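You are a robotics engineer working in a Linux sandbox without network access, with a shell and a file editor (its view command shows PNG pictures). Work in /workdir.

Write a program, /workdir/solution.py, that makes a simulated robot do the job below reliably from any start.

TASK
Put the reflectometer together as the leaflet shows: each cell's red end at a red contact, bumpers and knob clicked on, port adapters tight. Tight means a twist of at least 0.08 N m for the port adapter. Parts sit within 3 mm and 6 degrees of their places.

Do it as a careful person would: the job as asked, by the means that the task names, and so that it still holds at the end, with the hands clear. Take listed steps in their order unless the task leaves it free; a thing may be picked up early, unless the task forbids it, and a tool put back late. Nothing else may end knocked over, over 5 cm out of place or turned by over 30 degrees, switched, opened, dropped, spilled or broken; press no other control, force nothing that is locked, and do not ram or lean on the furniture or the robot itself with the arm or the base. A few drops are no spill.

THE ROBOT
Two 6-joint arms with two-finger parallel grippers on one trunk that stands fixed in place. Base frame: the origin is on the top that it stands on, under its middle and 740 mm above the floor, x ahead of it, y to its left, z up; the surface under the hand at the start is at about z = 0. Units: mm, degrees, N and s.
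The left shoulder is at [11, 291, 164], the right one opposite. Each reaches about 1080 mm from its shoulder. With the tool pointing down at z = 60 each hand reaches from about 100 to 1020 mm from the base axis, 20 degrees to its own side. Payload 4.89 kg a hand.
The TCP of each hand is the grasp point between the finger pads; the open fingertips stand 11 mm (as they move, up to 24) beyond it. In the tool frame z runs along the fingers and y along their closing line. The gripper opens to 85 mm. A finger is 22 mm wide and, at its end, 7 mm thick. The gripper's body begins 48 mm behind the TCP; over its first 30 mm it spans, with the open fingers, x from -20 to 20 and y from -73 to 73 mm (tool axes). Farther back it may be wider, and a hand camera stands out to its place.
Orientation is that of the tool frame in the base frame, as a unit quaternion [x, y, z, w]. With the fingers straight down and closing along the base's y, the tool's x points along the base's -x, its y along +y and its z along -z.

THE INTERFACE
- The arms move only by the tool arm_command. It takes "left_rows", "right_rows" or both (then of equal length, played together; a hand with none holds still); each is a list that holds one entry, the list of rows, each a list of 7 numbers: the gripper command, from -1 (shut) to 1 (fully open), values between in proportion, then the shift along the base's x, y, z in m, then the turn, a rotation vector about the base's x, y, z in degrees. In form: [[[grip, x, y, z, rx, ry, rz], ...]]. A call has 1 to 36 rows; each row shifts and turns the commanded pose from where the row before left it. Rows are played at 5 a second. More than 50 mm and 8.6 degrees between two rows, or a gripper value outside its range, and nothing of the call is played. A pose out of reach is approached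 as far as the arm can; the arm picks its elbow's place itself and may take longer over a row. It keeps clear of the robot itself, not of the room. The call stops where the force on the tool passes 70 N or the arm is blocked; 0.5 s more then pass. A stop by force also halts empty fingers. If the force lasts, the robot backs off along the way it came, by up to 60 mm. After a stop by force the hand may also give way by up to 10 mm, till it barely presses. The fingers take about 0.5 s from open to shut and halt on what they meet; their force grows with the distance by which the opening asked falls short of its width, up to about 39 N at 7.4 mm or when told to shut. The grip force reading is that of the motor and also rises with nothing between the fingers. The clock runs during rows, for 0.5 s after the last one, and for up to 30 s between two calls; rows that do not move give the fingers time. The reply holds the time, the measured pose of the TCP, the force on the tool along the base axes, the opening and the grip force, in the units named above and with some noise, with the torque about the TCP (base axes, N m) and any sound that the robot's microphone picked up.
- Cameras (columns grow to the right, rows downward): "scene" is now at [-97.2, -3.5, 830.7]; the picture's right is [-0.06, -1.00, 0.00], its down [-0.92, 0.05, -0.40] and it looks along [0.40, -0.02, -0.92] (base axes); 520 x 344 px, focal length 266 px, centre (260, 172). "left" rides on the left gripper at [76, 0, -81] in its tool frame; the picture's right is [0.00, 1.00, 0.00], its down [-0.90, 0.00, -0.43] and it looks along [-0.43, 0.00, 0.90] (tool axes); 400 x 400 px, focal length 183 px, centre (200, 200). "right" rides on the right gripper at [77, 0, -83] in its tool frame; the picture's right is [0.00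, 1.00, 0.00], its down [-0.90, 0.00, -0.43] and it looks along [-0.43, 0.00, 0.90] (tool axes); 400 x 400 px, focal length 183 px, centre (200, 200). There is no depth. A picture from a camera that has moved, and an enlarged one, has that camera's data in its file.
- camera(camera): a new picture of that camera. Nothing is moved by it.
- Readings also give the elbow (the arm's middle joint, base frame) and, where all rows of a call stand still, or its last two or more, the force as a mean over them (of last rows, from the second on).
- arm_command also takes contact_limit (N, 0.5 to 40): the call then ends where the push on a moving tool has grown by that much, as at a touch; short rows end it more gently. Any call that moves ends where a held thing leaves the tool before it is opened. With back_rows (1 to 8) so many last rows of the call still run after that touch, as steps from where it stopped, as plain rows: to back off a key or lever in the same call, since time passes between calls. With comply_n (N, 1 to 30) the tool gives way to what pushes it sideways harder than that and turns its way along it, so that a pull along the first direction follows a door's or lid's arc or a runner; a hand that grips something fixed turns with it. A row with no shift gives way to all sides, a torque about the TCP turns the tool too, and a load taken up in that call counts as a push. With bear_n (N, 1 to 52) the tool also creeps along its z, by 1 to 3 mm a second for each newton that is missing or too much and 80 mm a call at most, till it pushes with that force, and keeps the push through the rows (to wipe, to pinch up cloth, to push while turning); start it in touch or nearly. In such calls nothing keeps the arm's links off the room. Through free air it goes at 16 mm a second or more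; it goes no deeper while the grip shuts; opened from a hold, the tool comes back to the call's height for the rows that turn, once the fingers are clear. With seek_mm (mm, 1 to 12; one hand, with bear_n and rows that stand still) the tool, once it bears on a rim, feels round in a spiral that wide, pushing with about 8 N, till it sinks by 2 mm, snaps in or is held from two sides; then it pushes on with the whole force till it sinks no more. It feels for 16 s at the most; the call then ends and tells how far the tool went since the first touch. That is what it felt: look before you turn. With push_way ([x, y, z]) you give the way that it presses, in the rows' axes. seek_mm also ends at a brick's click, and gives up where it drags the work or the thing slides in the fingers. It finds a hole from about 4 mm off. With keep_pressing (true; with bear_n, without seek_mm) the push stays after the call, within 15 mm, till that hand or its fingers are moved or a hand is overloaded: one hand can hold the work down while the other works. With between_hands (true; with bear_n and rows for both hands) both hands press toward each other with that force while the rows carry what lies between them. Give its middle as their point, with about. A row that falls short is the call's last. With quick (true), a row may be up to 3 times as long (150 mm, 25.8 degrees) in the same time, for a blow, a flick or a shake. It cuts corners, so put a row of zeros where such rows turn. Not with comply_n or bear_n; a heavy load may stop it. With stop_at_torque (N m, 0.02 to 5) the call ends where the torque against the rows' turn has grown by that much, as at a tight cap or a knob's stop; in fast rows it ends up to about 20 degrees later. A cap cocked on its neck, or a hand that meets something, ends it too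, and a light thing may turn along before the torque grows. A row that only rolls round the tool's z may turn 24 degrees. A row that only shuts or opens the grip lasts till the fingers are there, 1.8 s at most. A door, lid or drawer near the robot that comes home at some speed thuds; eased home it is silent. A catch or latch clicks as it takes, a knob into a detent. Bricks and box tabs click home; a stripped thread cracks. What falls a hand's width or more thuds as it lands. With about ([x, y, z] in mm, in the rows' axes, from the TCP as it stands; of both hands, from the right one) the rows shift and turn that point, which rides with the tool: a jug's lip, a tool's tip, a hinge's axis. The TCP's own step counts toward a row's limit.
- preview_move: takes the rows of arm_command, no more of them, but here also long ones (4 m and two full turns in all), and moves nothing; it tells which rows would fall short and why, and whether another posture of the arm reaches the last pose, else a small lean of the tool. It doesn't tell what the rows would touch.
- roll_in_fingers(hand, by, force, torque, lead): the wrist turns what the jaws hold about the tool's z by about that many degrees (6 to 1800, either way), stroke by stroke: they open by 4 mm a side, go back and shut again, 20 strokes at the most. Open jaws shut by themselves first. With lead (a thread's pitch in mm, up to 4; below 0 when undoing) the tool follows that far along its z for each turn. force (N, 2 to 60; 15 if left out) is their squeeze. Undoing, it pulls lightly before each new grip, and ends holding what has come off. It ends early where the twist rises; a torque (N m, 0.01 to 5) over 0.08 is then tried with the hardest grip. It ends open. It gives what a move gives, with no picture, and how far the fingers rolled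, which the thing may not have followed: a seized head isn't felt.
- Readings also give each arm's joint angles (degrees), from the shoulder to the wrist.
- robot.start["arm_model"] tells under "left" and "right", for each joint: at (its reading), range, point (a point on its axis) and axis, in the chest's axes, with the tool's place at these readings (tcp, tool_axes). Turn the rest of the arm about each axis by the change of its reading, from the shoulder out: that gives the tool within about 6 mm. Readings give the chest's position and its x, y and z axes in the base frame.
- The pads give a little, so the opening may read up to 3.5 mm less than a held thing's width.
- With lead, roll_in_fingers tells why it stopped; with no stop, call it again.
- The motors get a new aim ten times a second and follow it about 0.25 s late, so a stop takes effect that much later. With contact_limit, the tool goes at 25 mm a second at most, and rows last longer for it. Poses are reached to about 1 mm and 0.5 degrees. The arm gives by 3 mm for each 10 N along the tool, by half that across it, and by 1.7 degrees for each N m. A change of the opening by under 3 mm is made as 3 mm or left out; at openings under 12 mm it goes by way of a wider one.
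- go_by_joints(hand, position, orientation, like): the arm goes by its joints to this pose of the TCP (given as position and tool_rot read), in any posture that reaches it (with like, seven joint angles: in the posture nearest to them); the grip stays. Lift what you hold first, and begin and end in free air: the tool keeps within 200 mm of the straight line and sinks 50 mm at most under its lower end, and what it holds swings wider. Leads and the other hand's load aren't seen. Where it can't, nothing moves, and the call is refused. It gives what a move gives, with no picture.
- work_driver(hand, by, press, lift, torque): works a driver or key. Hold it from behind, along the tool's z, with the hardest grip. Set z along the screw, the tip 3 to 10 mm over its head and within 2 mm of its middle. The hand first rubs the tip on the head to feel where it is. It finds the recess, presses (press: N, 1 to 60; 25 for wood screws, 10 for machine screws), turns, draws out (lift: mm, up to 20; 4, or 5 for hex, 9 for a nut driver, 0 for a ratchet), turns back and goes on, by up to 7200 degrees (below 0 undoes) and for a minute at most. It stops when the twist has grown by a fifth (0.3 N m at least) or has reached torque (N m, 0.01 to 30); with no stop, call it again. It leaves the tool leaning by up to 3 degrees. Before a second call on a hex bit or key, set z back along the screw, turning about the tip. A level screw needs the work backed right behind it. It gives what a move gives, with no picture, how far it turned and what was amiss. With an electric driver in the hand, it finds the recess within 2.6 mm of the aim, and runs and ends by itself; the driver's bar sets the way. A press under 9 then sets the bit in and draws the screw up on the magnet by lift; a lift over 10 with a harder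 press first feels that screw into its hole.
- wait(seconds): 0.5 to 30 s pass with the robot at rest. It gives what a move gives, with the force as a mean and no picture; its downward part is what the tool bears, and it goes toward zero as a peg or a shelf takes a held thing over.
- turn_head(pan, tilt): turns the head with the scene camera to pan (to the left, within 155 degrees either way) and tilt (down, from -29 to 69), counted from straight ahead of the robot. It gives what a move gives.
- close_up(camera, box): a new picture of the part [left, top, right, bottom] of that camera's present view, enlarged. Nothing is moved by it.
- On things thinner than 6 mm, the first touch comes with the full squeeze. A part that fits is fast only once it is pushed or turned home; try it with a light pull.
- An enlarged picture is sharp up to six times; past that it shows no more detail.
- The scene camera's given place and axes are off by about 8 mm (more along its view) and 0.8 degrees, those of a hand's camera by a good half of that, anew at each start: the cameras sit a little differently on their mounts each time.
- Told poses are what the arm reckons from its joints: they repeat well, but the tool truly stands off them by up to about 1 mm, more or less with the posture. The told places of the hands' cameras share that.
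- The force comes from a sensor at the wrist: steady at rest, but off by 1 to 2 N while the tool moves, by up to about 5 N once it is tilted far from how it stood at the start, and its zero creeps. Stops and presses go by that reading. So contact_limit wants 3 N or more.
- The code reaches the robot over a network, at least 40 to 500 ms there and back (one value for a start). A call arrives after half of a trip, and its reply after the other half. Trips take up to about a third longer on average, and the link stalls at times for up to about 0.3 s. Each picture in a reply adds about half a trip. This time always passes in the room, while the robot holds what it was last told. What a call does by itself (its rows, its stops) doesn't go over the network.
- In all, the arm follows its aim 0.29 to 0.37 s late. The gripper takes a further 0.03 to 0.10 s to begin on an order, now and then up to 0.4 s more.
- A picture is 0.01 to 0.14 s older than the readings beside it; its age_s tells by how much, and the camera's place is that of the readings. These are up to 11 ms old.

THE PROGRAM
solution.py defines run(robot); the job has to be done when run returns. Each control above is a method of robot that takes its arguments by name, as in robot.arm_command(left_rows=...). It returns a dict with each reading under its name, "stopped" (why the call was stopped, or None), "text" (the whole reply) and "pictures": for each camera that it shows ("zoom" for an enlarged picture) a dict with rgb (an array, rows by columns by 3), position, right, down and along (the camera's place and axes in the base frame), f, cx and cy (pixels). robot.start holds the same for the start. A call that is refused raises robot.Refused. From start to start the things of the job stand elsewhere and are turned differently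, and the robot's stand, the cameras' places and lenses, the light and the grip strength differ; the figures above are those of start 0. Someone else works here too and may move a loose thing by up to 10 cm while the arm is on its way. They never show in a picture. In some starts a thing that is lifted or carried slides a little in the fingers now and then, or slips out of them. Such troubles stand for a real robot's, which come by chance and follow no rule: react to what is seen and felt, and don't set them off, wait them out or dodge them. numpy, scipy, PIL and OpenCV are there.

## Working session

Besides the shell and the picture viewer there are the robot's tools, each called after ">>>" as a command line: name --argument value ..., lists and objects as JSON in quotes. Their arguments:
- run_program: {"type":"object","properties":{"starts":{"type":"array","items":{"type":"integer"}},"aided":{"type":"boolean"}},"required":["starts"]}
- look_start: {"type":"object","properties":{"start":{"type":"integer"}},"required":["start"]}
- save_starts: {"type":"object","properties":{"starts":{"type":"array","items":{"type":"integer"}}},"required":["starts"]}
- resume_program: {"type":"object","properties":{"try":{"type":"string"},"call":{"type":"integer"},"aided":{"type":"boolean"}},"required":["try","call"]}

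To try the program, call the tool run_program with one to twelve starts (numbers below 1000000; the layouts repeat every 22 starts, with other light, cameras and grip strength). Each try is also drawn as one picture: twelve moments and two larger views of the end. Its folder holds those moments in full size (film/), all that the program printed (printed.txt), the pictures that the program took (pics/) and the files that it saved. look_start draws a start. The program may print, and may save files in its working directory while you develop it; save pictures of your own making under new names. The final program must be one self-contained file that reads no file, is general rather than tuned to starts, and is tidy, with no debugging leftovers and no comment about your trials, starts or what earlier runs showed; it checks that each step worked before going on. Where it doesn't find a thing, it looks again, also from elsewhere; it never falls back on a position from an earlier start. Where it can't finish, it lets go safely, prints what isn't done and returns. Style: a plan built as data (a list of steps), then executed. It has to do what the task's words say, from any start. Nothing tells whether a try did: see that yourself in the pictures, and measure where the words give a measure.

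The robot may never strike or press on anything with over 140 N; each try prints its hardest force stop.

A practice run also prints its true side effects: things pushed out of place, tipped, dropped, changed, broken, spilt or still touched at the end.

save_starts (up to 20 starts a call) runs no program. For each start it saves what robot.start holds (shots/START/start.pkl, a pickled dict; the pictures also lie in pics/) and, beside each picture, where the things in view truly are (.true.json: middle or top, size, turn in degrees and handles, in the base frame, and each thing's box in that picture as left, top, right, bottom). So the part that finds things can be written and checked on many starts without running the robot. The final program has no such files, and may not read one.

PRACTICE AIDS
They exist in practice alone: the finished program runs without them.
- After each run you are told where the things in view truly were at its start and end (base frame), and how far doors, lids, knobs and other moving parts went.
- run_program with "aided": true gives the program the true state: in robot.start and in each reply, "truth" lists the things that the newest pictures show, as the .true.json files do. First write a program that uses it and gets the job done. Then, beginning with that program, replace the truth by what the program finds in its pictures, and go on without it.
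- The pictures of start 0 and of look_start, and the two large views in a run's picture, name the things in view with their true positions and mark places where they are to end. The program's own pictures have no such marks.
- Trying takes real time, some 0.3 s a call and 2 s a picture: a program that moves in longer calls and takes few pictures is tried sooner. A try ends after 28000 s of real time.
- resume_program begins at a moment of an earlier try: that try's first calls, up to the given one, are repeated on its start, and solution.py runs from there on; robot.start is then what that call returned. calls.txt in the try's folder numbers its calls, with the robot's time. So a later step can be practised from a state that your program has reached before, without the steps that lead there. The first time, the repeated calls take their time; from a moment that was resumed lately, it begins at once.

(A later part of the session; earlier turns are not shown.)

```bash
cd /workdir && cat src/00_head* src/10_geometry* src/20_parts*
```

```text
"""Assembles the reflectometer as its leaflet shows."""

import contextlib
import copy
import functools
import itertools
import math
from collections import namedtuple
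from dataclasses import dataclass

import cv2
import numpy as np
from numpy.linalg import norm
from scipy.spatial.transform import Rotation

# --------------------------------------------------------------------------- poses

UP = np.array([0.0, 0.0, 1.0])


def spin(vector):
    return Rotation.from_rotvec(vector, degrees=True).as_matrix()


def spin_of(matrix):
    return Rotation.from_matrix(matrix[:3, :3]).as_rotvec(degrees=True)


def frame(rotation=None, position=(0, 0, 0)):
    pose = np.eye(4)
    pose[:3, 3] = position
    if rotation is not None:
        pose[:3, :3] = rotation[:3, :3]
    return pose


def at(x=0.0, y=0.0, z=0.0, yaw=0.0):
    c, s = math.cos(math.radians(yaw)), math.sin(math.radians(yaw))
    return np.array([[c, -s, 0, x], [s, c, 0, y], [0, 0, 1, z], [0, 0, 0, 1.0]])


def inv(pose):
    return frame(pose[:3, :3].T, -pose[:3, :3].T @ pose[:3, 3])


def carry(pose, points):
    return np.asarray(points, float) @ pose[:3, :3].T + pose[:3, 3]


def unit(vectors):
    return vectors / (norm(vectors, axis=-1, keepdims=True) + 1e-12)


def wrap(angle, period=360.0):
    return (angle + period / 2) % period - period / 2


def yaw_of(pose):
    return math.degrees(math.atan2(-pose[0, 1], pose[1, 1]))


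def tilt_of(pose):
    return math.degrees(math.acos(np.clip(pose[2, 2], -1, 1)))


def shifted(pose, shift):
    return frame(pose, pose[:3, 3] + shift)


def apart(a, b):
    """A distance between two poses, in which ten degrees count as about 25 mm."""
    return norm((a - b) * [100, 100, 100, 1])


def nudged(pose, step):
    """The pose shifted by step[:3] and turned by step[3:], both in its own axes."""
    return pose @ frame(spin(step[3:]), step[:3])


# --------------------------------------------------------------------------- solids

PAINT = {
    "table": (122, 127, 136), "hole": (55, 57, 62), "black": (58, 58, 62), "finger": (25, 25, 25),
    "white": (232, 230, 230), "grey": (155, 158, 164), "knob": (200, 203, 212), "glass": (160, 163, 172),
    "tray": (220, 214, 202), "steel": (212, 212, 218), "chrome": (212, 212, 218), "brass": (242, 212, 120),
    "gilt": (235, 195, 90), "orange": (240, 112, 45), "red": (205, 48, 52), "yellow": (250, 205, 60),
    "green": (50, 160, 72), "blue": (45, 75, 200), "teal": (50, 122, 146), "board": (42, 118, 66),
}
OTHER_LIGHT = {**PAINT, "steel": (118, 119, 124), "glass": (42, 52, 68), "brass": PAINT["white"]}
SIDE_PAINT = {"steel": (77, 77, 81), "brass": (85, 62, 20), "knob": (135, 138, 146), "tray": (140, 136, 128)}
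MIRRORS = ("chrome", "gilt")


class Solid:
    """A convex piece of a part: its bounding planes, and points and tangents along its edges."""

    def __init__(self, planes, points, tangents, paint, drum=None):
        self.planes, self.points, self.tangents = np.array(planes, float), points, tangents
        self.paint, self.drum = paint, drum
        self.middle = (points.max(0) + points.min(0)) / 2
        self.radius = norm(points - self.middle, axis=1).max() * 1.1 + 0.5

    def moved(self, pose):
        normals = self.planes[:, :3] @ pose[:3, :3].T
        return Solid(np.c_[normals, self.planes[:, 3] + normals @ pose[:3, 3]], carry(pose, self.points),
                     self.tangents @ pose[:3, :3].T, self.paint, self.drum and (pose @ self.drum[0], *self.drum[1:]))

    def edges(self, eye):
        """Edge points and tangents, with the outline that a drum's side has from the eye."""
        if self.drum is None or self.drum[1] < 2.5:
            return self.points, self.tangents
        foot, height, r0, r1 = self.drum
        x, y, z = carry(inv(foot), eye)
        count = int(min(height / 2.1 + 1, 14))
        share = np.tile((np.arange(count) + 0.5) / count, 2)
        graze = math.acos(np.clip((r0 + (r1 - r0) * z / height) / (math.hypot(x, y) + 1e-6), -1, 1))
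        angle = math.atan2(y, x) + np.repeat([graze, -graze], count)
        out = np.c_[np.cos(angle), np.sin(angle), 0 * angle]
        side = out * (r1 - r0) + UP * height
        return (np.vstack([self.points, carry(foot, out * r0 + side * share[:, None])]),
                np.vstack([self.tangents, unit(side) @ foot[:3, :3].T]))

    def cloud(self):
        """Points on the edges, round a drum's side and all over the first face, which is the top."""
        normal, across = self.planes[0, :3], unit(np.cross(self.planes[0, :3], self.planes[2, :3]))
        axes = np.array([across, np.cross(normal, across)])
        spans = [np.linspace(a.min() + 0.01, a.max() - 0.01, int(min(np.ptp(a) / 3.5, 50)) + 2)
                 for a in axes @ self.points.T]
        grid = np.stack(np.meshgrid(*spans), -1).reshape(-1, 2) @ axes + normal * self.planes[0, 3]
        rings = int(self.drum[1] / 5) if self.drum else 0
        edges = np.linspace(*np.split(self.points, 2), rings + 2) if rings else [self.points]
        return np.vstack([*edges, grid[np.all(grid @ self.planes[:, :3].T < self.planes[:, 3] + 0.01, 1)]])


def prism(corners, z0, z1, paint):
    """An upright prism over a convex, anticlockwise polygon."""
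    planes, points, tangents = [[0, 0, 1, z1], [0, 0, -1, -z0]], [], []
    for a, b in zip(corners, corners[1:] + corners[:1]):
        out = unit(np.array([b[1] - a[1], a[0] - b[0]], float))
        planes.append([*out, 0, out @ a])
        lines = [((*a, z1), (*b, z1)), ((*a, z0), (*b, z0)), ((*a, z0), (*a, z1))]
        for start, end in np.array(lines[:3 if z1 - z0 > 0.5 else 1], float):
            count = int(min(norm(end - start) / 2.9 + 1, 14))
            points.append(start + np.outer((np.arange(count) + 0.7) / (count + 0.4), end - start))
            tangents.append(np.tile(unit(end - start), (count, 1)))
    return Solid(planes, np.vstack(points), np.vstack(tangents), paint)


def box(x, y, long, wide, z0, z1, paint):
    corners = [(x + i * long / 2, y + j * wide / 2) for i, j in ((1, 1), (-1, 1), (-1, -1), (1, -1))]
    return prism(corners, z0, z1, paint)


def drum(x, y, radius, z0, z1, paint, top=None):
    """An upright cylinder, or a cone's stump where the top has a radius of its own."""
    top = radius if top is None else top
    slope = (radius - top) / (z1 - z0)
    planes = [[0, 0, 1, z1], [0, 0, -1, -z0]]
    for angle in np.linspace(0, 2 * np.pi, 24, endpoint=False):
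        c, s = math.cos(angle), math.sin(angle)
        planes.append(np.array([c, s, slope, c * x + s * y + radius + slope * z0]) / math.hypot(1, slope))
    angle = np.linspace(0, 2 * np.pi, int(8.1 + 2.3 * radius), endpoint=False)
    out = np.c_[np.cos(angle), np.sin(angle), 0 * angle]
    rims = [[x, y, z1] + out * top, [x, y, z0] + out * radius][:2 if z1 - z0 > 0.5 else 1]
    tangents = np.tile(np.cross(UP, out), (len(rims), 1))
    return Solid(planes, np.vstack(rims), tangents, paint, (at(x, y, z0), z1 - z0, radius, top))


def blunt(radius, z0, shoulder, z1, top, paint, x=0, y=0):
    """An upright cylinder with a chamfer from its shoulder to its top."""
    return [drum(x, y, radius, z0, shoulder, paint), drum(x, y, radius, shoulder, z1, paint, top)]


def patch(x, y, long, wide, z, paint):
    return box(x, y, long, wide, z, z + 0.05, paint)


def disc(x, y, radius, z, paint):
    return drum(x, y, radius, z, z + 0.05, paint)


def fence(x, y, long, wide, thick, z0, z1, paint):
    """Four walls round a rectangle of the given inner size."""
    return ([box(x + s * (long + thick) / 2, y, thick, wide + 2 * thick, z0, z1, paint) for s in (1, -1)]
            + [box(x, y + s * (wide + thick) / 2, long, thick, z0, z1, paint) for s in (1, -1)])


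def octagon(x, y, cut):
    half = [(x, y - cut), (x - cut, y), (cut - x, y), (-x, y - cut)]
    return half + [(-a, -b) for a, b in half]


def corners_of(x, y):
    return [(x, y), (-x, -y), (-x, y), (x, -y)]


def palettes(solids):
    """The colours that a thing may show: bare metal and glass may glare or not."""
    return (PAINT, OTHER_LIGHT) if solids[0].paint in ("steel", "brass") else (PAINT,)


# For each ray: how far it goes, and the shaded colour, the body and the normal of what it meets,
# and whether that is a metal side that mirrors its surroundings.
Hits = namedtuple("Hits", "depth colour owner normal mirror")


def cast(bodies, eye, rays, palette=PAINT):
    """What unit rays from the eye meet of (solids, pose) bodies."""
    depth, owner, mirror = np.full(len(rays), 1e6), np.full(len(rays), -1), np.zeros(len(rays), bool)
    colour, normal = np.tile(np.array(PAINT["table"], float), (len(rays), 1)), np.tile(UP, (len(rays), 1))
    for index, (solids, pose) in enumerate(bodies):
        origin, ways = carry(inv(pose), eye), rays @ pose[:3, :3]
        to = np.array([solid.middle for solid in solids]) - origin
        passing = (to ** 2).sum(1) - (ways @ to.T) ** 2 < np.array([solid.radius for solid in solids]) ** 2
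        for which in np.flatnonzero(passing.any(0)):
            solid, near = solids[which], np.flatnonzero(passing[:, which])
            rate = ways[near] @ solid.planes[:, :3].T + 1e-12
            reach = (solid.planes[:, 3] - solid.planes[:, :3] @ origin) / rate
            entering = np.where(rate < 0, reach, -np.inf)
            face, enter = entering.argmax(1), entering.max(1)
            hit = (enter < np.where(rate > 0, reach, np.inf).min(1)) & (enter > 0) & (enter < depth[near])
            near = near[hit]
            depth[near], owner[near], normal[near] = enter[hit], index, solid.planes[face[hit], :3] @ pose[:3, :3].T
            upward = np.clip(normal[near, 2], 0, 1)
            mirror[near] = (upward < 0.9) & (solid.paint in MIRRORS)
            top = np.array((PAINT if index else palette)[solid.paint])
            side = np.array(SIDE_PAINT.get(solid.paint, 0.36 * top))
            colour[near] = side + np.outer(upward ** 2, top - side)
    return Hits(depth, colour, owner, normal, mirror)


def gap(boxes, pose, points, radii=0.0):
    """The least distance from posed boxes (low and high corners) to points or balls."""
    if not len(points):
        return np.inf
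    local = carry(inv(pose), points)[:, None]
    outside = np.maximum(boxes[:, 0] - local, local - boxes[:, 1])
    distance = norm(np.maximum(outside, 0), axis=2) + np.minimum(outside.max(2), 0)
    return float((distance.min(1) - radii).min())

# --------------------------------------------------------------------------- the parts

# Where the fingertips go in a part's frame, the yaw of the hand there, the width held, a penalty,
# and how much wider the fingers stand on their way there.
Grip = namedtuple("Grip", "x y z yaw width cost spare", defaults=[0.0, 9.0])


class Kind:
    """A kind of thing: its model with the origin under its middle, its colour and its grips.

    It looks the same after each turn by period degrees; 0 means that it is round.
    A part that lies on another face is a kind of its own, which a quarter turn takes toward upright.
    """

    def __init__(self, name, solids, tint, period, grips=(), count=1):
        self.name, self.solids, self.tint, self.period = name, solids, tint, period
        self.grips, self.count = grips, count
        self.cloud = np.vstack([solid.cloud() for solid in solids])
        self.bounds = np.array([[self.cloud.min(0), self.cloud.max(0)]])
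        self.size = np.ptp(self.cloud, axis=0)
        self.radius = norm(self.cloud[:, :2], axis=1).max()
        self.large = self.radius > 80
        self.turns = np.array([name != "cell", 1, period > 0], float)
        self.part, self.lies, self.righted, self.twin = self, [self], None, None

    def freedom(self, shift, turn):
        return (*shift, *(self.turns * turn))

    def tilted(self, turn):
        """The pose that turns the thing about its middle."""
        return frame(spin(turn), UP * self.size[2] / 2) @ at(z=-self.size[2] / 2)

    def tipped(self, axis, width, droop=0):
        """Adds the way the part lies after a quarter turn and a droop about x or y, along which it has that width."""
        turn = at(z=(self.size[1 - axis] - self.size[2]) / 2) @ self.tilted(90 * np.eye(3)[axis])
        lying = frame(spin(droop * np.eye(3)[axis])) @ turn
        lying = shifted(lying, carry(turn, self.cloud).min(0) - carry(lying, self.cloud).min(0))
        grips = [Grip(0, 0, 6, 90 * axis - 90, width), Grip(0, 0, 6, 90 * axis, self.size[2])]
        kind = Kind(self.name, [solid.moved(lying) for solid in self.solids], self.tint,
                    self.part.period if self.righted else 360, grips if self.part.period else grips[:1])
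        kind.part, kind.righted, kind.turns = self.part, (self, turn), np.round(abs(turn[:3, :3]) @ self.turns)
        self.part.lies.append(kind)
        return kind


POSTS = corners_of(98, 56)
BAYS = [(-66, 1), (-34, -1), (-2, 1)]
KEYS = {"green": (36, -6), "yellow": (64, -6), "blue": (36, -33), "red": (64, -33)}
PORTS = [(-56, 40), (-16, 40)]
SHAFT = (50, 27)


def back_shell():
    outer, inner = octagon(98, 56, 18), octagon(95, 53, 16.8)
    solids = [prism(inner, 0, 3, "black")]
    solids += [prism([outer[i - 1], outer[i], inner[i], inner[i - 1]], 0, 27, "black") for i in range(8)]
    for x, y in POSTS:
        solids += [drum(x, y, 12, 0, 27, "orange"), *blunt(3, 27, 43, 44, 2.1, "chrome", x, y)]
    for x, y in corners_of(72, 44):
        solids += [drum(x, y, 4, 3, 24, "black"), drum(x, y, 1.7, 24, 31, "gilt", 1.1)]
    for x, red in BAYS:
        solids += [box(x, 35.2 * red, 14, 4, 3, 20, "red"), box(x, -35.2 * red, 14, 4, 3, 20, "chrome"),
                   patch(x, 22.6 * red, 7, 1.9, 3, "white"), patch(x, 22.6 * red, 1.9, 7, 3, "white"),
                   patch(x, -19.4 * red, 6.6, 3.3, 3, "white")]
        solids += [box(x + a, b, 3, 3, 3, 13, "black") for a, b in corners_of(11.1, 24)]
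    return solids + fence(34, 0, 27, 61, 2.4, 3, 8, "grey") + fence(72, 0, 23, 39, 2.4, 3, 8, "grey")


def keypad_board():
    solids = [box(0, 0, 160, 100, 0, 2, "board"), *fence(-32, -4, 88.8, 56.8, 2.4, 2, 5, "white"),
              box(*SHAFT, 16, 16, 2, 11, "chrome"), drum(*SHAFT, 2.3, 11, 26.4, "gilt"),
              box(7, 41, 30, 14, 2, 12, "chrome")]
    solids += [disc(x, y, 2.6, 2, "hole") for x, y in corners_of(72, 44)]
    solids += [disc(*KEYS[colour], 10, 2, colour) for colour in ("green", "yellow", "red")]
    for x, y in KEYS.values():
        solids += blunt(2.5, 2, 7, 8, 1.8, "white", x, y)
    chips = [(-44, 39, 14, 12), (-24, 39, 10, 10), (-50, -42, 14, 8), (-28, -42, 10, 8), (-8, -42, 14, 8)]
    return solids + [box(*chip, 2, 3.2, "black") for chip in chips]


def front_shell():
    solids = [prism(octagon(97.9, 55.9, 18.8), 0, 13, "teal"), patch(-32, -4, 81.7, 49.8, 13, "hole"),
              disc(*SHAFT, 4.4, 13, "hole"), box(-36, 40, 64, 20, 13, 23, "teal")]
    for x, y in POSTS:
        solids += [drum(x, y, 10.8, 0, 6, "teal"), disc(x, y, 4.35, 6, "hole")]
    solids += [disc(x, y, 8.1, 13, "hole") for x, y in KEYS.values()]
    return solids + [drum(x, y, 3.1, 23, 28.5, "chrome") for x, y in PORTS]


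def cell():
    upright = [drum(0, 0, 9.2, -32.1, 19.1, "green"), drum(0, 0, 9.2, 19.1, 31.2, "red"),
               drum(0, 0, 7, -32.5, -32.1, "chrome"), drum(0, 0, 3, 31.2, 32.5, "chrome")]
    return [solid.moved(frame(spin([0, 90, 0]), (0, 0, 9.2))) for solid in upright]


def key_cap(colour):
    solids = [drum(0, 0, 9.1, 0, 2.7, colour, 8.9), *blunt(7.05, 2.7, 16.4, 19, 5.3, colour),
              disc(0, 0, 3.1, -0.05, "hole")]
    return Kind(colour + " key cap", solids, colour, 0, [Grip(0, 0, 6, 0, 14)])


def cell_tray():
    pegs = [box(x + a, b, 3, 3, 6, 16, "tray") for x in (-38, 0, 38) for a, b in corners_of(11.3, 24)]
    return [box(0, 0, 126, 80, 0, 6, "tray"), *pegs]


BACK = Kind("back shell", back_shell(), "orange", 360)
CELL = Kind("cell", cell(), "green", 360,
            [*(Grip(x, 0, 4.5, 0, 18.4, abs(x) / 4) for x in (0, 7, -7)), Grip(0, 0, 3, 90, 65, 4)], 3)
LASER = Kind("laser module", [box(0, 0, 60.2, 26.2, 0, 16.8, "steel"), patch(0, 0, 52, 9, 16.8, "white")],
             "pale", 180, [Grip(0, 0, 7, 0, 26), Grip(0, 0, 7, 90, 60, 1)])
DETECTOR = Kind("detector module", [box(0, 0, 38.2, 22.2, 0, 16.8, "brass"), patch(0, 0, 30, 9, 16.8, "white")],
                "yellow pale", 180, [Grip(0, 0, 7, 0, 22), Grip(0, 0, 7, 90, 38)])
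BOARD = Kind("keypad board", keypad_board(), "green", 360, [Grip(7, 41, 4, 90, 30)])
DISPLAY = Kind("display module", [box(0, 0, 88, 56, 0, 11, "steel"), patch(0, 0, 84, 52, 11, "glass")],
               "pale", 180, [Grip(0, 0, 4.5, 0, 56)])
CAPS = {colour: key_cap(colour) for colour in KEYS}
FRONT = Kind("front shell", front_shell(), "teal", 360, [Grip(-13, 40, 14.8, 0, 20)])
BUMPER = Kind("corner bumper", [*blunt(12.05, 0, 12.5, 15.7, 9.5, "orange"), disc(0, 0, 3.8, -0.05, "hole")],
              "orange", 0, [Grip(0, 0, 3, 0, 24)], 4)
ADAPTER = Kind("port adapter", [drum(0, 0, 9.9, 0, 12, "steel", 9.55), *blunt(5, 12, 18.2, 19, 4.4, "chrome"),
                                disc(0, 0, 1.7, 19, "finger"), disc(0, 0, 4.1, -0.05, "finger")],
               "pale", 0, [Grip(0, 0, 3, 0, 19.5)], 2)
KNOB = Kind("jog knob", [*blunt(11.8, 0, 12.5, 14.3, 10.4, "knob"), disc(0, 0, 3.2, -0.05, "hole")],
            "pale", 0, [Grip(0, 0, 3, 0, 23.6)])
TRAY = Kind("cell tray", cell_tray(), "bright warm", 180)
STAND = Kind("board rest", [box(0, 0, 124, 72, 0, 4, "tray"), *(box(x, 0, 8, 72, 4, 15, "tray") for x in (55.5, -55.5))],
             "bright warm", 180)
LEAFLET_SLOPE, LEAFLET_FACE = frame(spin([0, -60, 0])), np.array([[(0, -211, 0), (303, 211, 3)]])
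LEAFLET_PICTURES = [(48, 105), (48, -105), *itertools.product((128, 215), (-152, -50, 50, 152))]
LEAFLET = Kind("leaflet", [box(151.5, 0, 303, 422, 0, 3, "tray").moved(LEAFLET_SLOPE)], "warm", 360)
LEAFLET.cloud = LEAFLET.cloud * [0.85, 1.07, 1.04] - [3, 0, 0]  # Its light easel gets a wider berth.
LOOSE = [FRONT, BOARD, CELL, TRAY, STAND, DISPLAY, LASER, DETECTOR, *CAPS.values(), BUMPER, ADAPTER, KNOB]

for _part in (LASER, DETECTOR, BUMPER, KNOB):
    _part.twin = _part.tipped(0, _part.grips[-1].width).tipped(0, _part.grips[-1].width)
for _part in (LASER, DETECTOR):
    _part.tipped(1, _part.grips[0].width)
for _part in CAPS.values():
    _part.tipped(1, 16.5, 8).tipped(1, 18.4, -8)
ADAPTER.tipped(1, 19.5).tipped(1, 19.5)
ADAPTER.tipped(1, 19.5, 35)

# --------------------------------------------------------------------------- the plan

# A part, the part that takes it, its seat on that, the depth of the fit (mm), how it is made fast
# and how far (mm) it stands proud of its seat until then.
Step = namedtuple("Step", "kind base seat depth finish rest", defaults=[None, 0.0])

PLAN = [
    *(Step(CELL, BACK, at(x, 0, 3, 90 * red), 17) for x, red in BAYS),
    Step(LASER, BACK, at(34, 0, 3, 90), 5),
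    Step(DETECTOR, BACK, at(72, 0, 3, 90), 5),
    Step(BOARD, BACK, at(0, 0, 24), 7),
    *(Step(CAPS[colour], BOARD, at(*KEYS[colour], 2), 6) for colour in ("red", "blue", "yellow", "green")),
    Step(DISPLAY, BOARD, at(-32, -4, 2), 3),
    Step(FRONT, BACK, at(0, 0, 27), 17),
    *(Step(BUMPER, BACK, at(x, y, 33), 11, "click", 1.2) for x, y in POSTS),
    *(Step(ADAPTER, FRONT, at(x, y, 23), 5.5, "screw", 3.3) for x, y in PORTS),
    Step(KNOB, BOARD, at(*SHAFT, 17), 9.5, "click", 1.2),
]
```

```bash
cd /workdir && cat src/30_vision*
```

```text
# --------------------------------------------------------------------------- fitting models to pictures

def likeliest(options):
    """Sorts (something, merit, ...) options, the best first."""
    return sorted(options, key=lambda option: -option[1])


def features(rgb):
    """Brightness and two colour opponents, scaled so that shading counts for less than hue."""
    r, g, b = np.moveaxis(np.asarray(rgb, np.float32), -1, 0)
    level = np.maximum(np.maximum(r, g), b) + 25
    return np.stack([0.5 * np.log(level), (r - g) / level, ((r + g) / 2 - b) / level], -1)


def sharp_lines(traits):
    """How clearly a sharp edge of any contrast passes each pixel, as a vector at twice the angle of its normal."""
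    def squared_slope(image):
        return np.sum((cv2.Sobel(image, -1, 1, 0) + 1j * cv2.Sobel(image, -1, 0, 1)) ** 2, 2) / 64

    slope = squared_slope(traits)
    sharpness = abs(slope) ** 0.5 - 1.2 * abs(squared_slope(cv2.GaussianBlur(traits, (0, 0), 2.5))) ** 0.5
    grain = max(0.003, 1.5 * np.percentile(sharpness, 75))
    return np.float32(unit(np.dstack([slope.real, slope.imag])) * np.clip(sharpness / grain / 2 - 0.5, 0, 1)[..., None])


class View:
    """A picture with its camera's pose, corrected by the error of the camera's mount."""

    def __init__(self, picture, mount, gain=1.0):
        left, _, right = np.linalg.svd(np.column_stack([picture[k] for k in ("right", "down", "along")]))
        self.told = frame(left @ right, picture["position"])
        self.focal, self.centre = picture["f"], np.array([picture["cx"], picture["cy"]]) - 0.5
        self.robot, self.lines = [], None
        rgb = np.asarray(picture["rgb"], np.float32)
        glare = np.clip((rgb.min(2, keepdims=True) - 215) / 30, 0, 1)
        gain = np.float32(gain)
        self.set_colours(rgb * (gain + glare * (gain.max() - gain)))
        self.set_mount(mount)

    @property
    def well_lit(self):
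        return self.lines is None

    def set_colours(self, rgb):
        self.rgb, self.size = rgb, np.array(rgb.shape[1::-1])
        self.traits = features(cv2.GaussianBlur(rgb, (0, 0), 0.8))

    def set_mount(self, mount):
        self.pose = self.told @ mount
        self.eye = self.pose[:3, 3]

    def shrunk(self, factor):
        if factor < 1.2:
            return self
        small = copy.copy(self)
        small.set_colours(cv2.resize(self.rgb, None, fx=1 / factor, fy=1 / factor, interpolation=cv2.INTER_AREA))
        small.focal, small.centre = self.focal / factor, (self.centre + 0.5) / factor - 0.5
        if not self.well_lit:
            lines = cv2.GaussianBlur(self.lines, (0, 0), 0.5 * factor) * max(1.0, 0.8 * factor)
            small.lines = cv2.resize(lines, None, fx=1 / factor, fy=1 / factor, interpolation=cv2.INTER_AREA)
        return small

    def badly_lit(self, point, scale=3.5):
        """The view, at most so many pixels to the mm, for a thing whose edges may show with any contrast."""
        dim = copy.copy(self.shrunk(float(self.scale(point)) / scale))
        dim.lines = sharp_lines(dim.traits)
        return dim

    def muted(self, bodies):
        """A badly lit view in which the edges that known bodies account for count for less."""
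        grid = np.stack(np.meshgrid(*map(np.arange, self.size)), -1)
        hits = cast([*bodies, *self.robot], self.eye, self.rays(grid.reshape(-1, 2)))
        drawn = np.c_[features(hits.colour), hits.normal, np.minimum(hits.depth, 400) / 50].reshape(*grid.shape[:2], -1)
        known = cv2.GaussianBlur(sharp_lines(np.float32(drawn)), (0, 0), 1.5)
        muted = copy.copy(self)
        muted.lines = self.lines * (1 - np.clip(2 * np.sum(known * unit(self.lines), 2, keepdims=True), 0, 0.7))
        return muted

    def unbounded(self):
        """The same camera with no edge to its picture and no robot in it, to count what could show."""
        wide = copy.copy(self)
        wide.centre, wide.size, wide.robot = self.centre + 1e4, self.size + 2e4, []
        return wide

    def project(self, points):
        local = (np.asarray(points, float) - self.eye) @ self.pose[:3, :3]
        return local[..., :2] / np.maximum(local[..., 2:], 1.0) * self.focal + self.centre

    def scale(self, points):
        """Pixels for each mm at these points."""
        return self.focal / np.maximum((np.asarray(points, float) - self.eye) @ self.pose[:3, 2], 1.0)

    def rays(self, pixels):
        flat = (np.asarray(pixels, float) - self.centre) / self.focal
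        return unit(np.concatenate([flat, np.ones_like(flat[..., :1])], -1)) @ self.pose[:3, :3].T

    def on_plane(self, pixels, z):
        rays = self.rays(pixels)
        return self.eye + rays * ((z - self.eye[2]) / np.minimum(rays[..., 2:], -1e-3))

    def resting_on(self, bodies, point):
        """A point drawn toward the eye until it lies a little in front of the bodies."""
        ray = unit(point - self.eye)
        return self.eye + ray * min(cast(bodies, self.eye, ray[None]).depth[0] - 8, norm(point - self.eye))

    def inside(self, pixels, margin=0):
        return np.all((pixels >= margin) & (pixels <= self.size - 1 - margin), -1)


def sample(image, pixels):
    return cv2.remap(image, np.asarray(pixels, np.float32), None, cv2.INTER_LINEAR,
                     borderMode=cv2.BORDER_REPLICATE)


class Outline:
    """The edges of a posed model that a view should show, each with the contrast to be expected."""

    def __init__(self, view, solids, pose, others, palette=PAINT, most=1500):
        eye = carry(inv(pose), view.eye)
        points, tangents = (np.vstack(each) for each in zip(*(solid.edges(eye) for solid in solids)))
        world = carry(pose, points)
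        pixels, scale = view.project(world), view.scale(world)
        along = view.project(world + tangents @ pose[:3, :3].T) - pixels
        normals = unit(along[:, ::-1] * [1, -1])
        index = np.flatnonzero(view.inside(pixels, 4) & (norm(along, axis=1) > 0.25 * scale))
        aside = normals[index] * np.maximum(0.4 * scale[index], 0.8)[:, None]
        rays = view.rays(np.vstack([pixels[index] + aside, pixels[index] - aside]))
        hits = cast([(solids, pose), *others, *view.robot], view.eye, rays, palette)
        depth, colour, owner, facing, mirror = (np.array(np.split(each, 2)) for each in hits)
        behind, slack = depth - norm(world[index] - view.eye, axis=1), 1.5 + 2.0 / scale[index]
        own, sides = (owner == 0) & (abs(behind) < 2 * slack), features(colour)
        contrast, bend = sides[0] - sides[1], norm(facing[0] - facing[1], axis=1)
        crease = own.all(0) & (norm(contrast[:, 1:], axis=1) < 0.2)
        rim, rounded = crease & (sides[..., 0].max(0) > 2.65), crease & (bend > 0.1) & (bend < 0.72)
        strength = norm(contrast, axis=1) + 0.1 * ~(crease | view.well_lit)
        keep = own.any(0) & (own | (behind > -slack)).all(0) & (strength > 0.07) & ~rounded
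        keep &= rim | ~(mirror.any(0) & view.well_lit)
        keep &= np.cumsum(keep) % (keep.sum() // most + 1) == 0
        self.view, self.index = view, index[keep]
        self.points, self.normals, self.scale = points[self.index], normals[self.index], scale[self.index]
        self.strength = np.minimum(strength, np.where(~crease & view.well_lit, 0.45, 0.15))[keep]
        self.way = unit(contrast[keep]).astype(np.float32)

    def response(self, pixels, normals):
        """How much of the expected contrast shows at pixels (edges by trials by 2)."""
        if not self.view.well_lit:
            (a, b), (x, y) = np.moveaxis(sample(self.view.lines, pixels), -1, 0), np.moveaxis(normals, -1, 0)
            return a * (x * x - y * y) + 2 * b * x * y - abs(b * (x * x - y * y) / 2 - a * x * y)
        change = sample(self.view.traits, pixels + 1.5 * normals) - sample(self.view.traits, pixels - 1.5 * normals)
        wanted = np.einsum("etc,ec->et", change, self.way)
        stray = np.sqrt(np.maximum(np.einsum("etc,etc->et", change, change) - wanted ** 2, 0))
        return (wanted - 0.4 * stray) / self.strength[:, None]

    def match(self, pose, reach):
        """The pixel at which each edge is found within reach (mm), and whether it is."""
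        pixels = self.view.project(carry(pose, self.points))
        span = np.maximum(reach * self.scale, 1.5)
        steps = np.arange(-math.ceil(2 * span.max()) - 3, math.ceil(2 * span.max()) + 4) / 2
        normals = self.normals[:, None]
        line = pixels[:, None] + steps[:, None] * normals
        response = self.response(line, normals)
        peak = (response >= np.roll(response, 1, 1)) & (response >= np.roll(response, -1, 1))
        away = abs(steps) / span[:, None]
        merit = np.where(peak & (away <= 1), np.minimum(response, 0.8) * (1 - 0.4 * away), 0)
        best, rows = merit.argmax(1), np.arange(len(pixels))
        found = (merit[rows, best] > 0) & (response[rows, best] > np.maximum(0.2, 0.025 / self.strength))
        slope = norm(sample(self.view.rgb, line + normals) - sample(self.view.rgb, line - normals), axis=-1)
        slope = slope * (abs(steps - steps[best][:, None]) <= 1.5)
        weight = np.maximum(slope - 0.6 * slope.max(1, keepdims=True), 0) + 1e-9
        return pixels + self.normals * (weight @ steps / weight.sum(1))[:, None], found

    def share_found(self, pose, reach):
        return self.strength @ self.match(pose, reach)[1] / self.strength.sum() if len(self.points) else 0.0


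def likeliest_outline(view, solids, pose, others, reach):
    outlines = [Outline(view, solids, pose, others, palette) for palette in palettes(solids)]
    return max(outlines, key=lambda each: each.share_found(pose, reach)) if outlines[1:] else outlines[0]


def steps_within(limit, stride):
    return np.arange(-int(limit / stride), int(limit / stride) + 1) * stride


def scan(view, solids, poses, shifts, others):
    """Of similar poses, each tried with all the shifts, the one where most edges show, and their share."""
    best = poses[len(poses) // 2], 0.0
    choice = palettes(solids) if view.well_lit else palettes(solids)[-1:]
    outlines = [Outline(view, solids, best[0], others, palette, 240) for palette in choice]
    for outline, pose in itertools.product([each for each in outlines if len(each.points) >= 8], poses):
        pixels = view.project(carry(pose, outline.points)[:, None] + shifts)
        response = np.clip(outline.response(pixels, outline.normals[:, None]), -0.15, 0.7)
        share = outline.strength @ response / outline.strength.sum() / 0.7
        if share.max() > best[1]:
            best = shifted(pose, shifts[share.argmax()]), share.max()
    return best


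def sweep(view, solids, pose, others, reach, swing=0.0, rise=0.0):
    """The pose within reach (mm), swing (degrees of yaw) and rise (mm) where most edges show, and their share."""
    scale = float(view.scale(pose[:3, 3]))
    step = max(1.6 / scale, reach / 12)
    small, size = view.shrunk(step * scale / 1.6), max(norm(solid.points, axis=1).max() for solid in solids)
    toward = (view.eye - pose[:3, 3]) / max(view.eye[2] - pose[2, 3], 50)
    shifts = np.array([(x, y, 0) for x, y in itertools.product(steps_within(reach, step), repeat=2)
                       if math.hypot(x, y) <= reach + step / 2])
    lifts = steps_within(rise, 1.3 * step / size * max(view.eye[2] - pose[2, 3], 50))
    sectors = np.array_split(steps_within(swing, math.degrees(1.3 * step / size)), int(swing / 26) + 1)
    return likeliest(scan(small, solids, [frame(at(yaw=yaw) @ pose, pose[:3, 3] + lift * toward)
                                          for yaw in yaws for lift in lifts], shifts, others)
                     for yaws in sectors if len(yaws))[0]


def edge_equations(outline, pose, targets):
    """Distances (mm) from model edges to found ones, and their slopes by part pose and by mount."""
    view = outline.view
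    world = carry(pose, outline.points)
    local = carry(inv(view.pose), world)
    misses = np.sum((targets - view.project(world)) * outline.normals, 1) / outline.scale
    slope = np.c_[outline.normals, -np.sum(outline.normals * local[:, :2], 1) / local[:, 2]]
    own = slope @ view.pose[:3, :3].T @ pose[:3, :3]
    return misses, np.c_[own, np.radians(np.cross(outline.points, own)),
                         -slope, -np.radians(np.cross(local, slope))]


Fit = namedtuple("Fit", "pose support edges mount")
FLAT = (20, 20, 0, 0, 0, 20)


def fit(views, solids, pose, others=(), freedom=FLAT, reach=2.0, mount_freedom=(0,) * 6):
    """Fits a model to its edges in the views.

    The freedoms say how far (mm, degrees) the part's pose and the camera's mount may be off.
    The support is the share of the expected edges that show where the fitted model has them.
    """
    spread = np.array([*freedom, *mount_freedom], float)
    mount, moved = inv(views[0].told) @ views[0].pose, np.zeros(12)
    support, edges = 0.0, 0
    for searches in ((reach, 0.6 * reach), (0.4 * reach, 0.6)):
        outlines = [likeliest_outline(view, solids, pose, others, searches[0]) for view in views]
        outlines = [o for o in outlines if len(o.points)]
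        edges = sum(len(o.points) for o in outlines)
        if edges < 8:
            return Fit(pose, 0.0, edges, mount)
        strength = np.concatenate([o.strength for o in outlines])
        grain = np.concatenate([np.maximum(0.7 / o.scale, 0.25) for o in outlines])
        for search in searches:
            targets, found = zip(*(o.match(pose, search) for o in outlines))
            found = np.concatenate(found)
            for _ in range(4):
                parts = [edge_equations(o, pose, t) for o, t in zip(outlines, targets)]
                misses, slopes = (np.concatenate(each) for each in zip(*parts))
                limit = np.maximum(grain, 0.4 * search)
                weight = found * strength / (1 + (misses / limit) ** 2) ** 2 / grain ** 2
                slopes = slopes * spread
                step = np.linalg.solve(slopes.T @ (slopes * weight[:, None]) + np.eye(12),
                                       slopes.T @ (weight * misses) - moved)
                moved += step
                step *= spread
                pose = nudged(pose, step[:6])
                if any(mount_freedom):
                    mount = mount @ frame(spin(step[9:]), step[6:9])
                    for view in views:
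                        view.set_mount(mount)
        support = float(strength @ (found & (abs(misses) < 1.6 * grain)) / strength.sum())
    return Fit(pose, support, edges, mount)


def surface(view, solids, pose, others, palette=PAINT):
    """Pixels all over what shows of a posed model, but for mirrors, and the colours that the model gives them."""
    pixels = view.project(carry(pose, np.vstack([solid.points for solid in solids])))
    grid = np.stack(np.meshgrid(*np.linspace(pixels.min(0), pixels.max(0), 22).T), -1).reshape(-1, 2)
    grid = grid[view.inside(grid)]
    hits = cast([(solids, pose), *others, *view.robot], view.eye, view.rays(grid), palette)
    own = (hits.owner == 0) & ~hits.mirror
    return grid[own], hits.colour[own]


def has_hue(view, pixels, colours):
    seen, due = sample(view.traits, pixels[None])[0, :, 1:], features(colours)[:, 1:]
    return norm(seen - due, axis=1) < 0.16 + np.minimum(0.7 * norm(due, axis=1), 0.3)


def likeness(view, solids, pose, others):
    """The share of a posed model's visible surface that has the model's hue; red, the mark of a pole, counts most."""
    surfaces = [surface(view, solids, pose, others, palette) for palette in palettes(solids)]
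    return max([0.0] + [np.average(has_hue(view, pixels, colours), weights=1 + 5 * (features(colours)[:, 1] > 0.53))
                        for pixels, colours in surfaces if len(pixels) >= 20])


def novelty(view, solids, pose, others):
    """The share of a posed model's visible surface where no other thing would account for what is seen."""
    pixels, _ = surface(view, solids, pose, others)
    if not len(pixels):
        return 0.0
    hits = cast([*others, *view.robot], view.eye, view.rays(pixels))
    brighter = (sample(view.traits, pixels[None])[0] - features(hits.colour))[:, 0]
    return np.mean((hits.owner < 0) | ~has_hue(view, pixels, hits.colour) | (abs(brighter) > 0.22))
```

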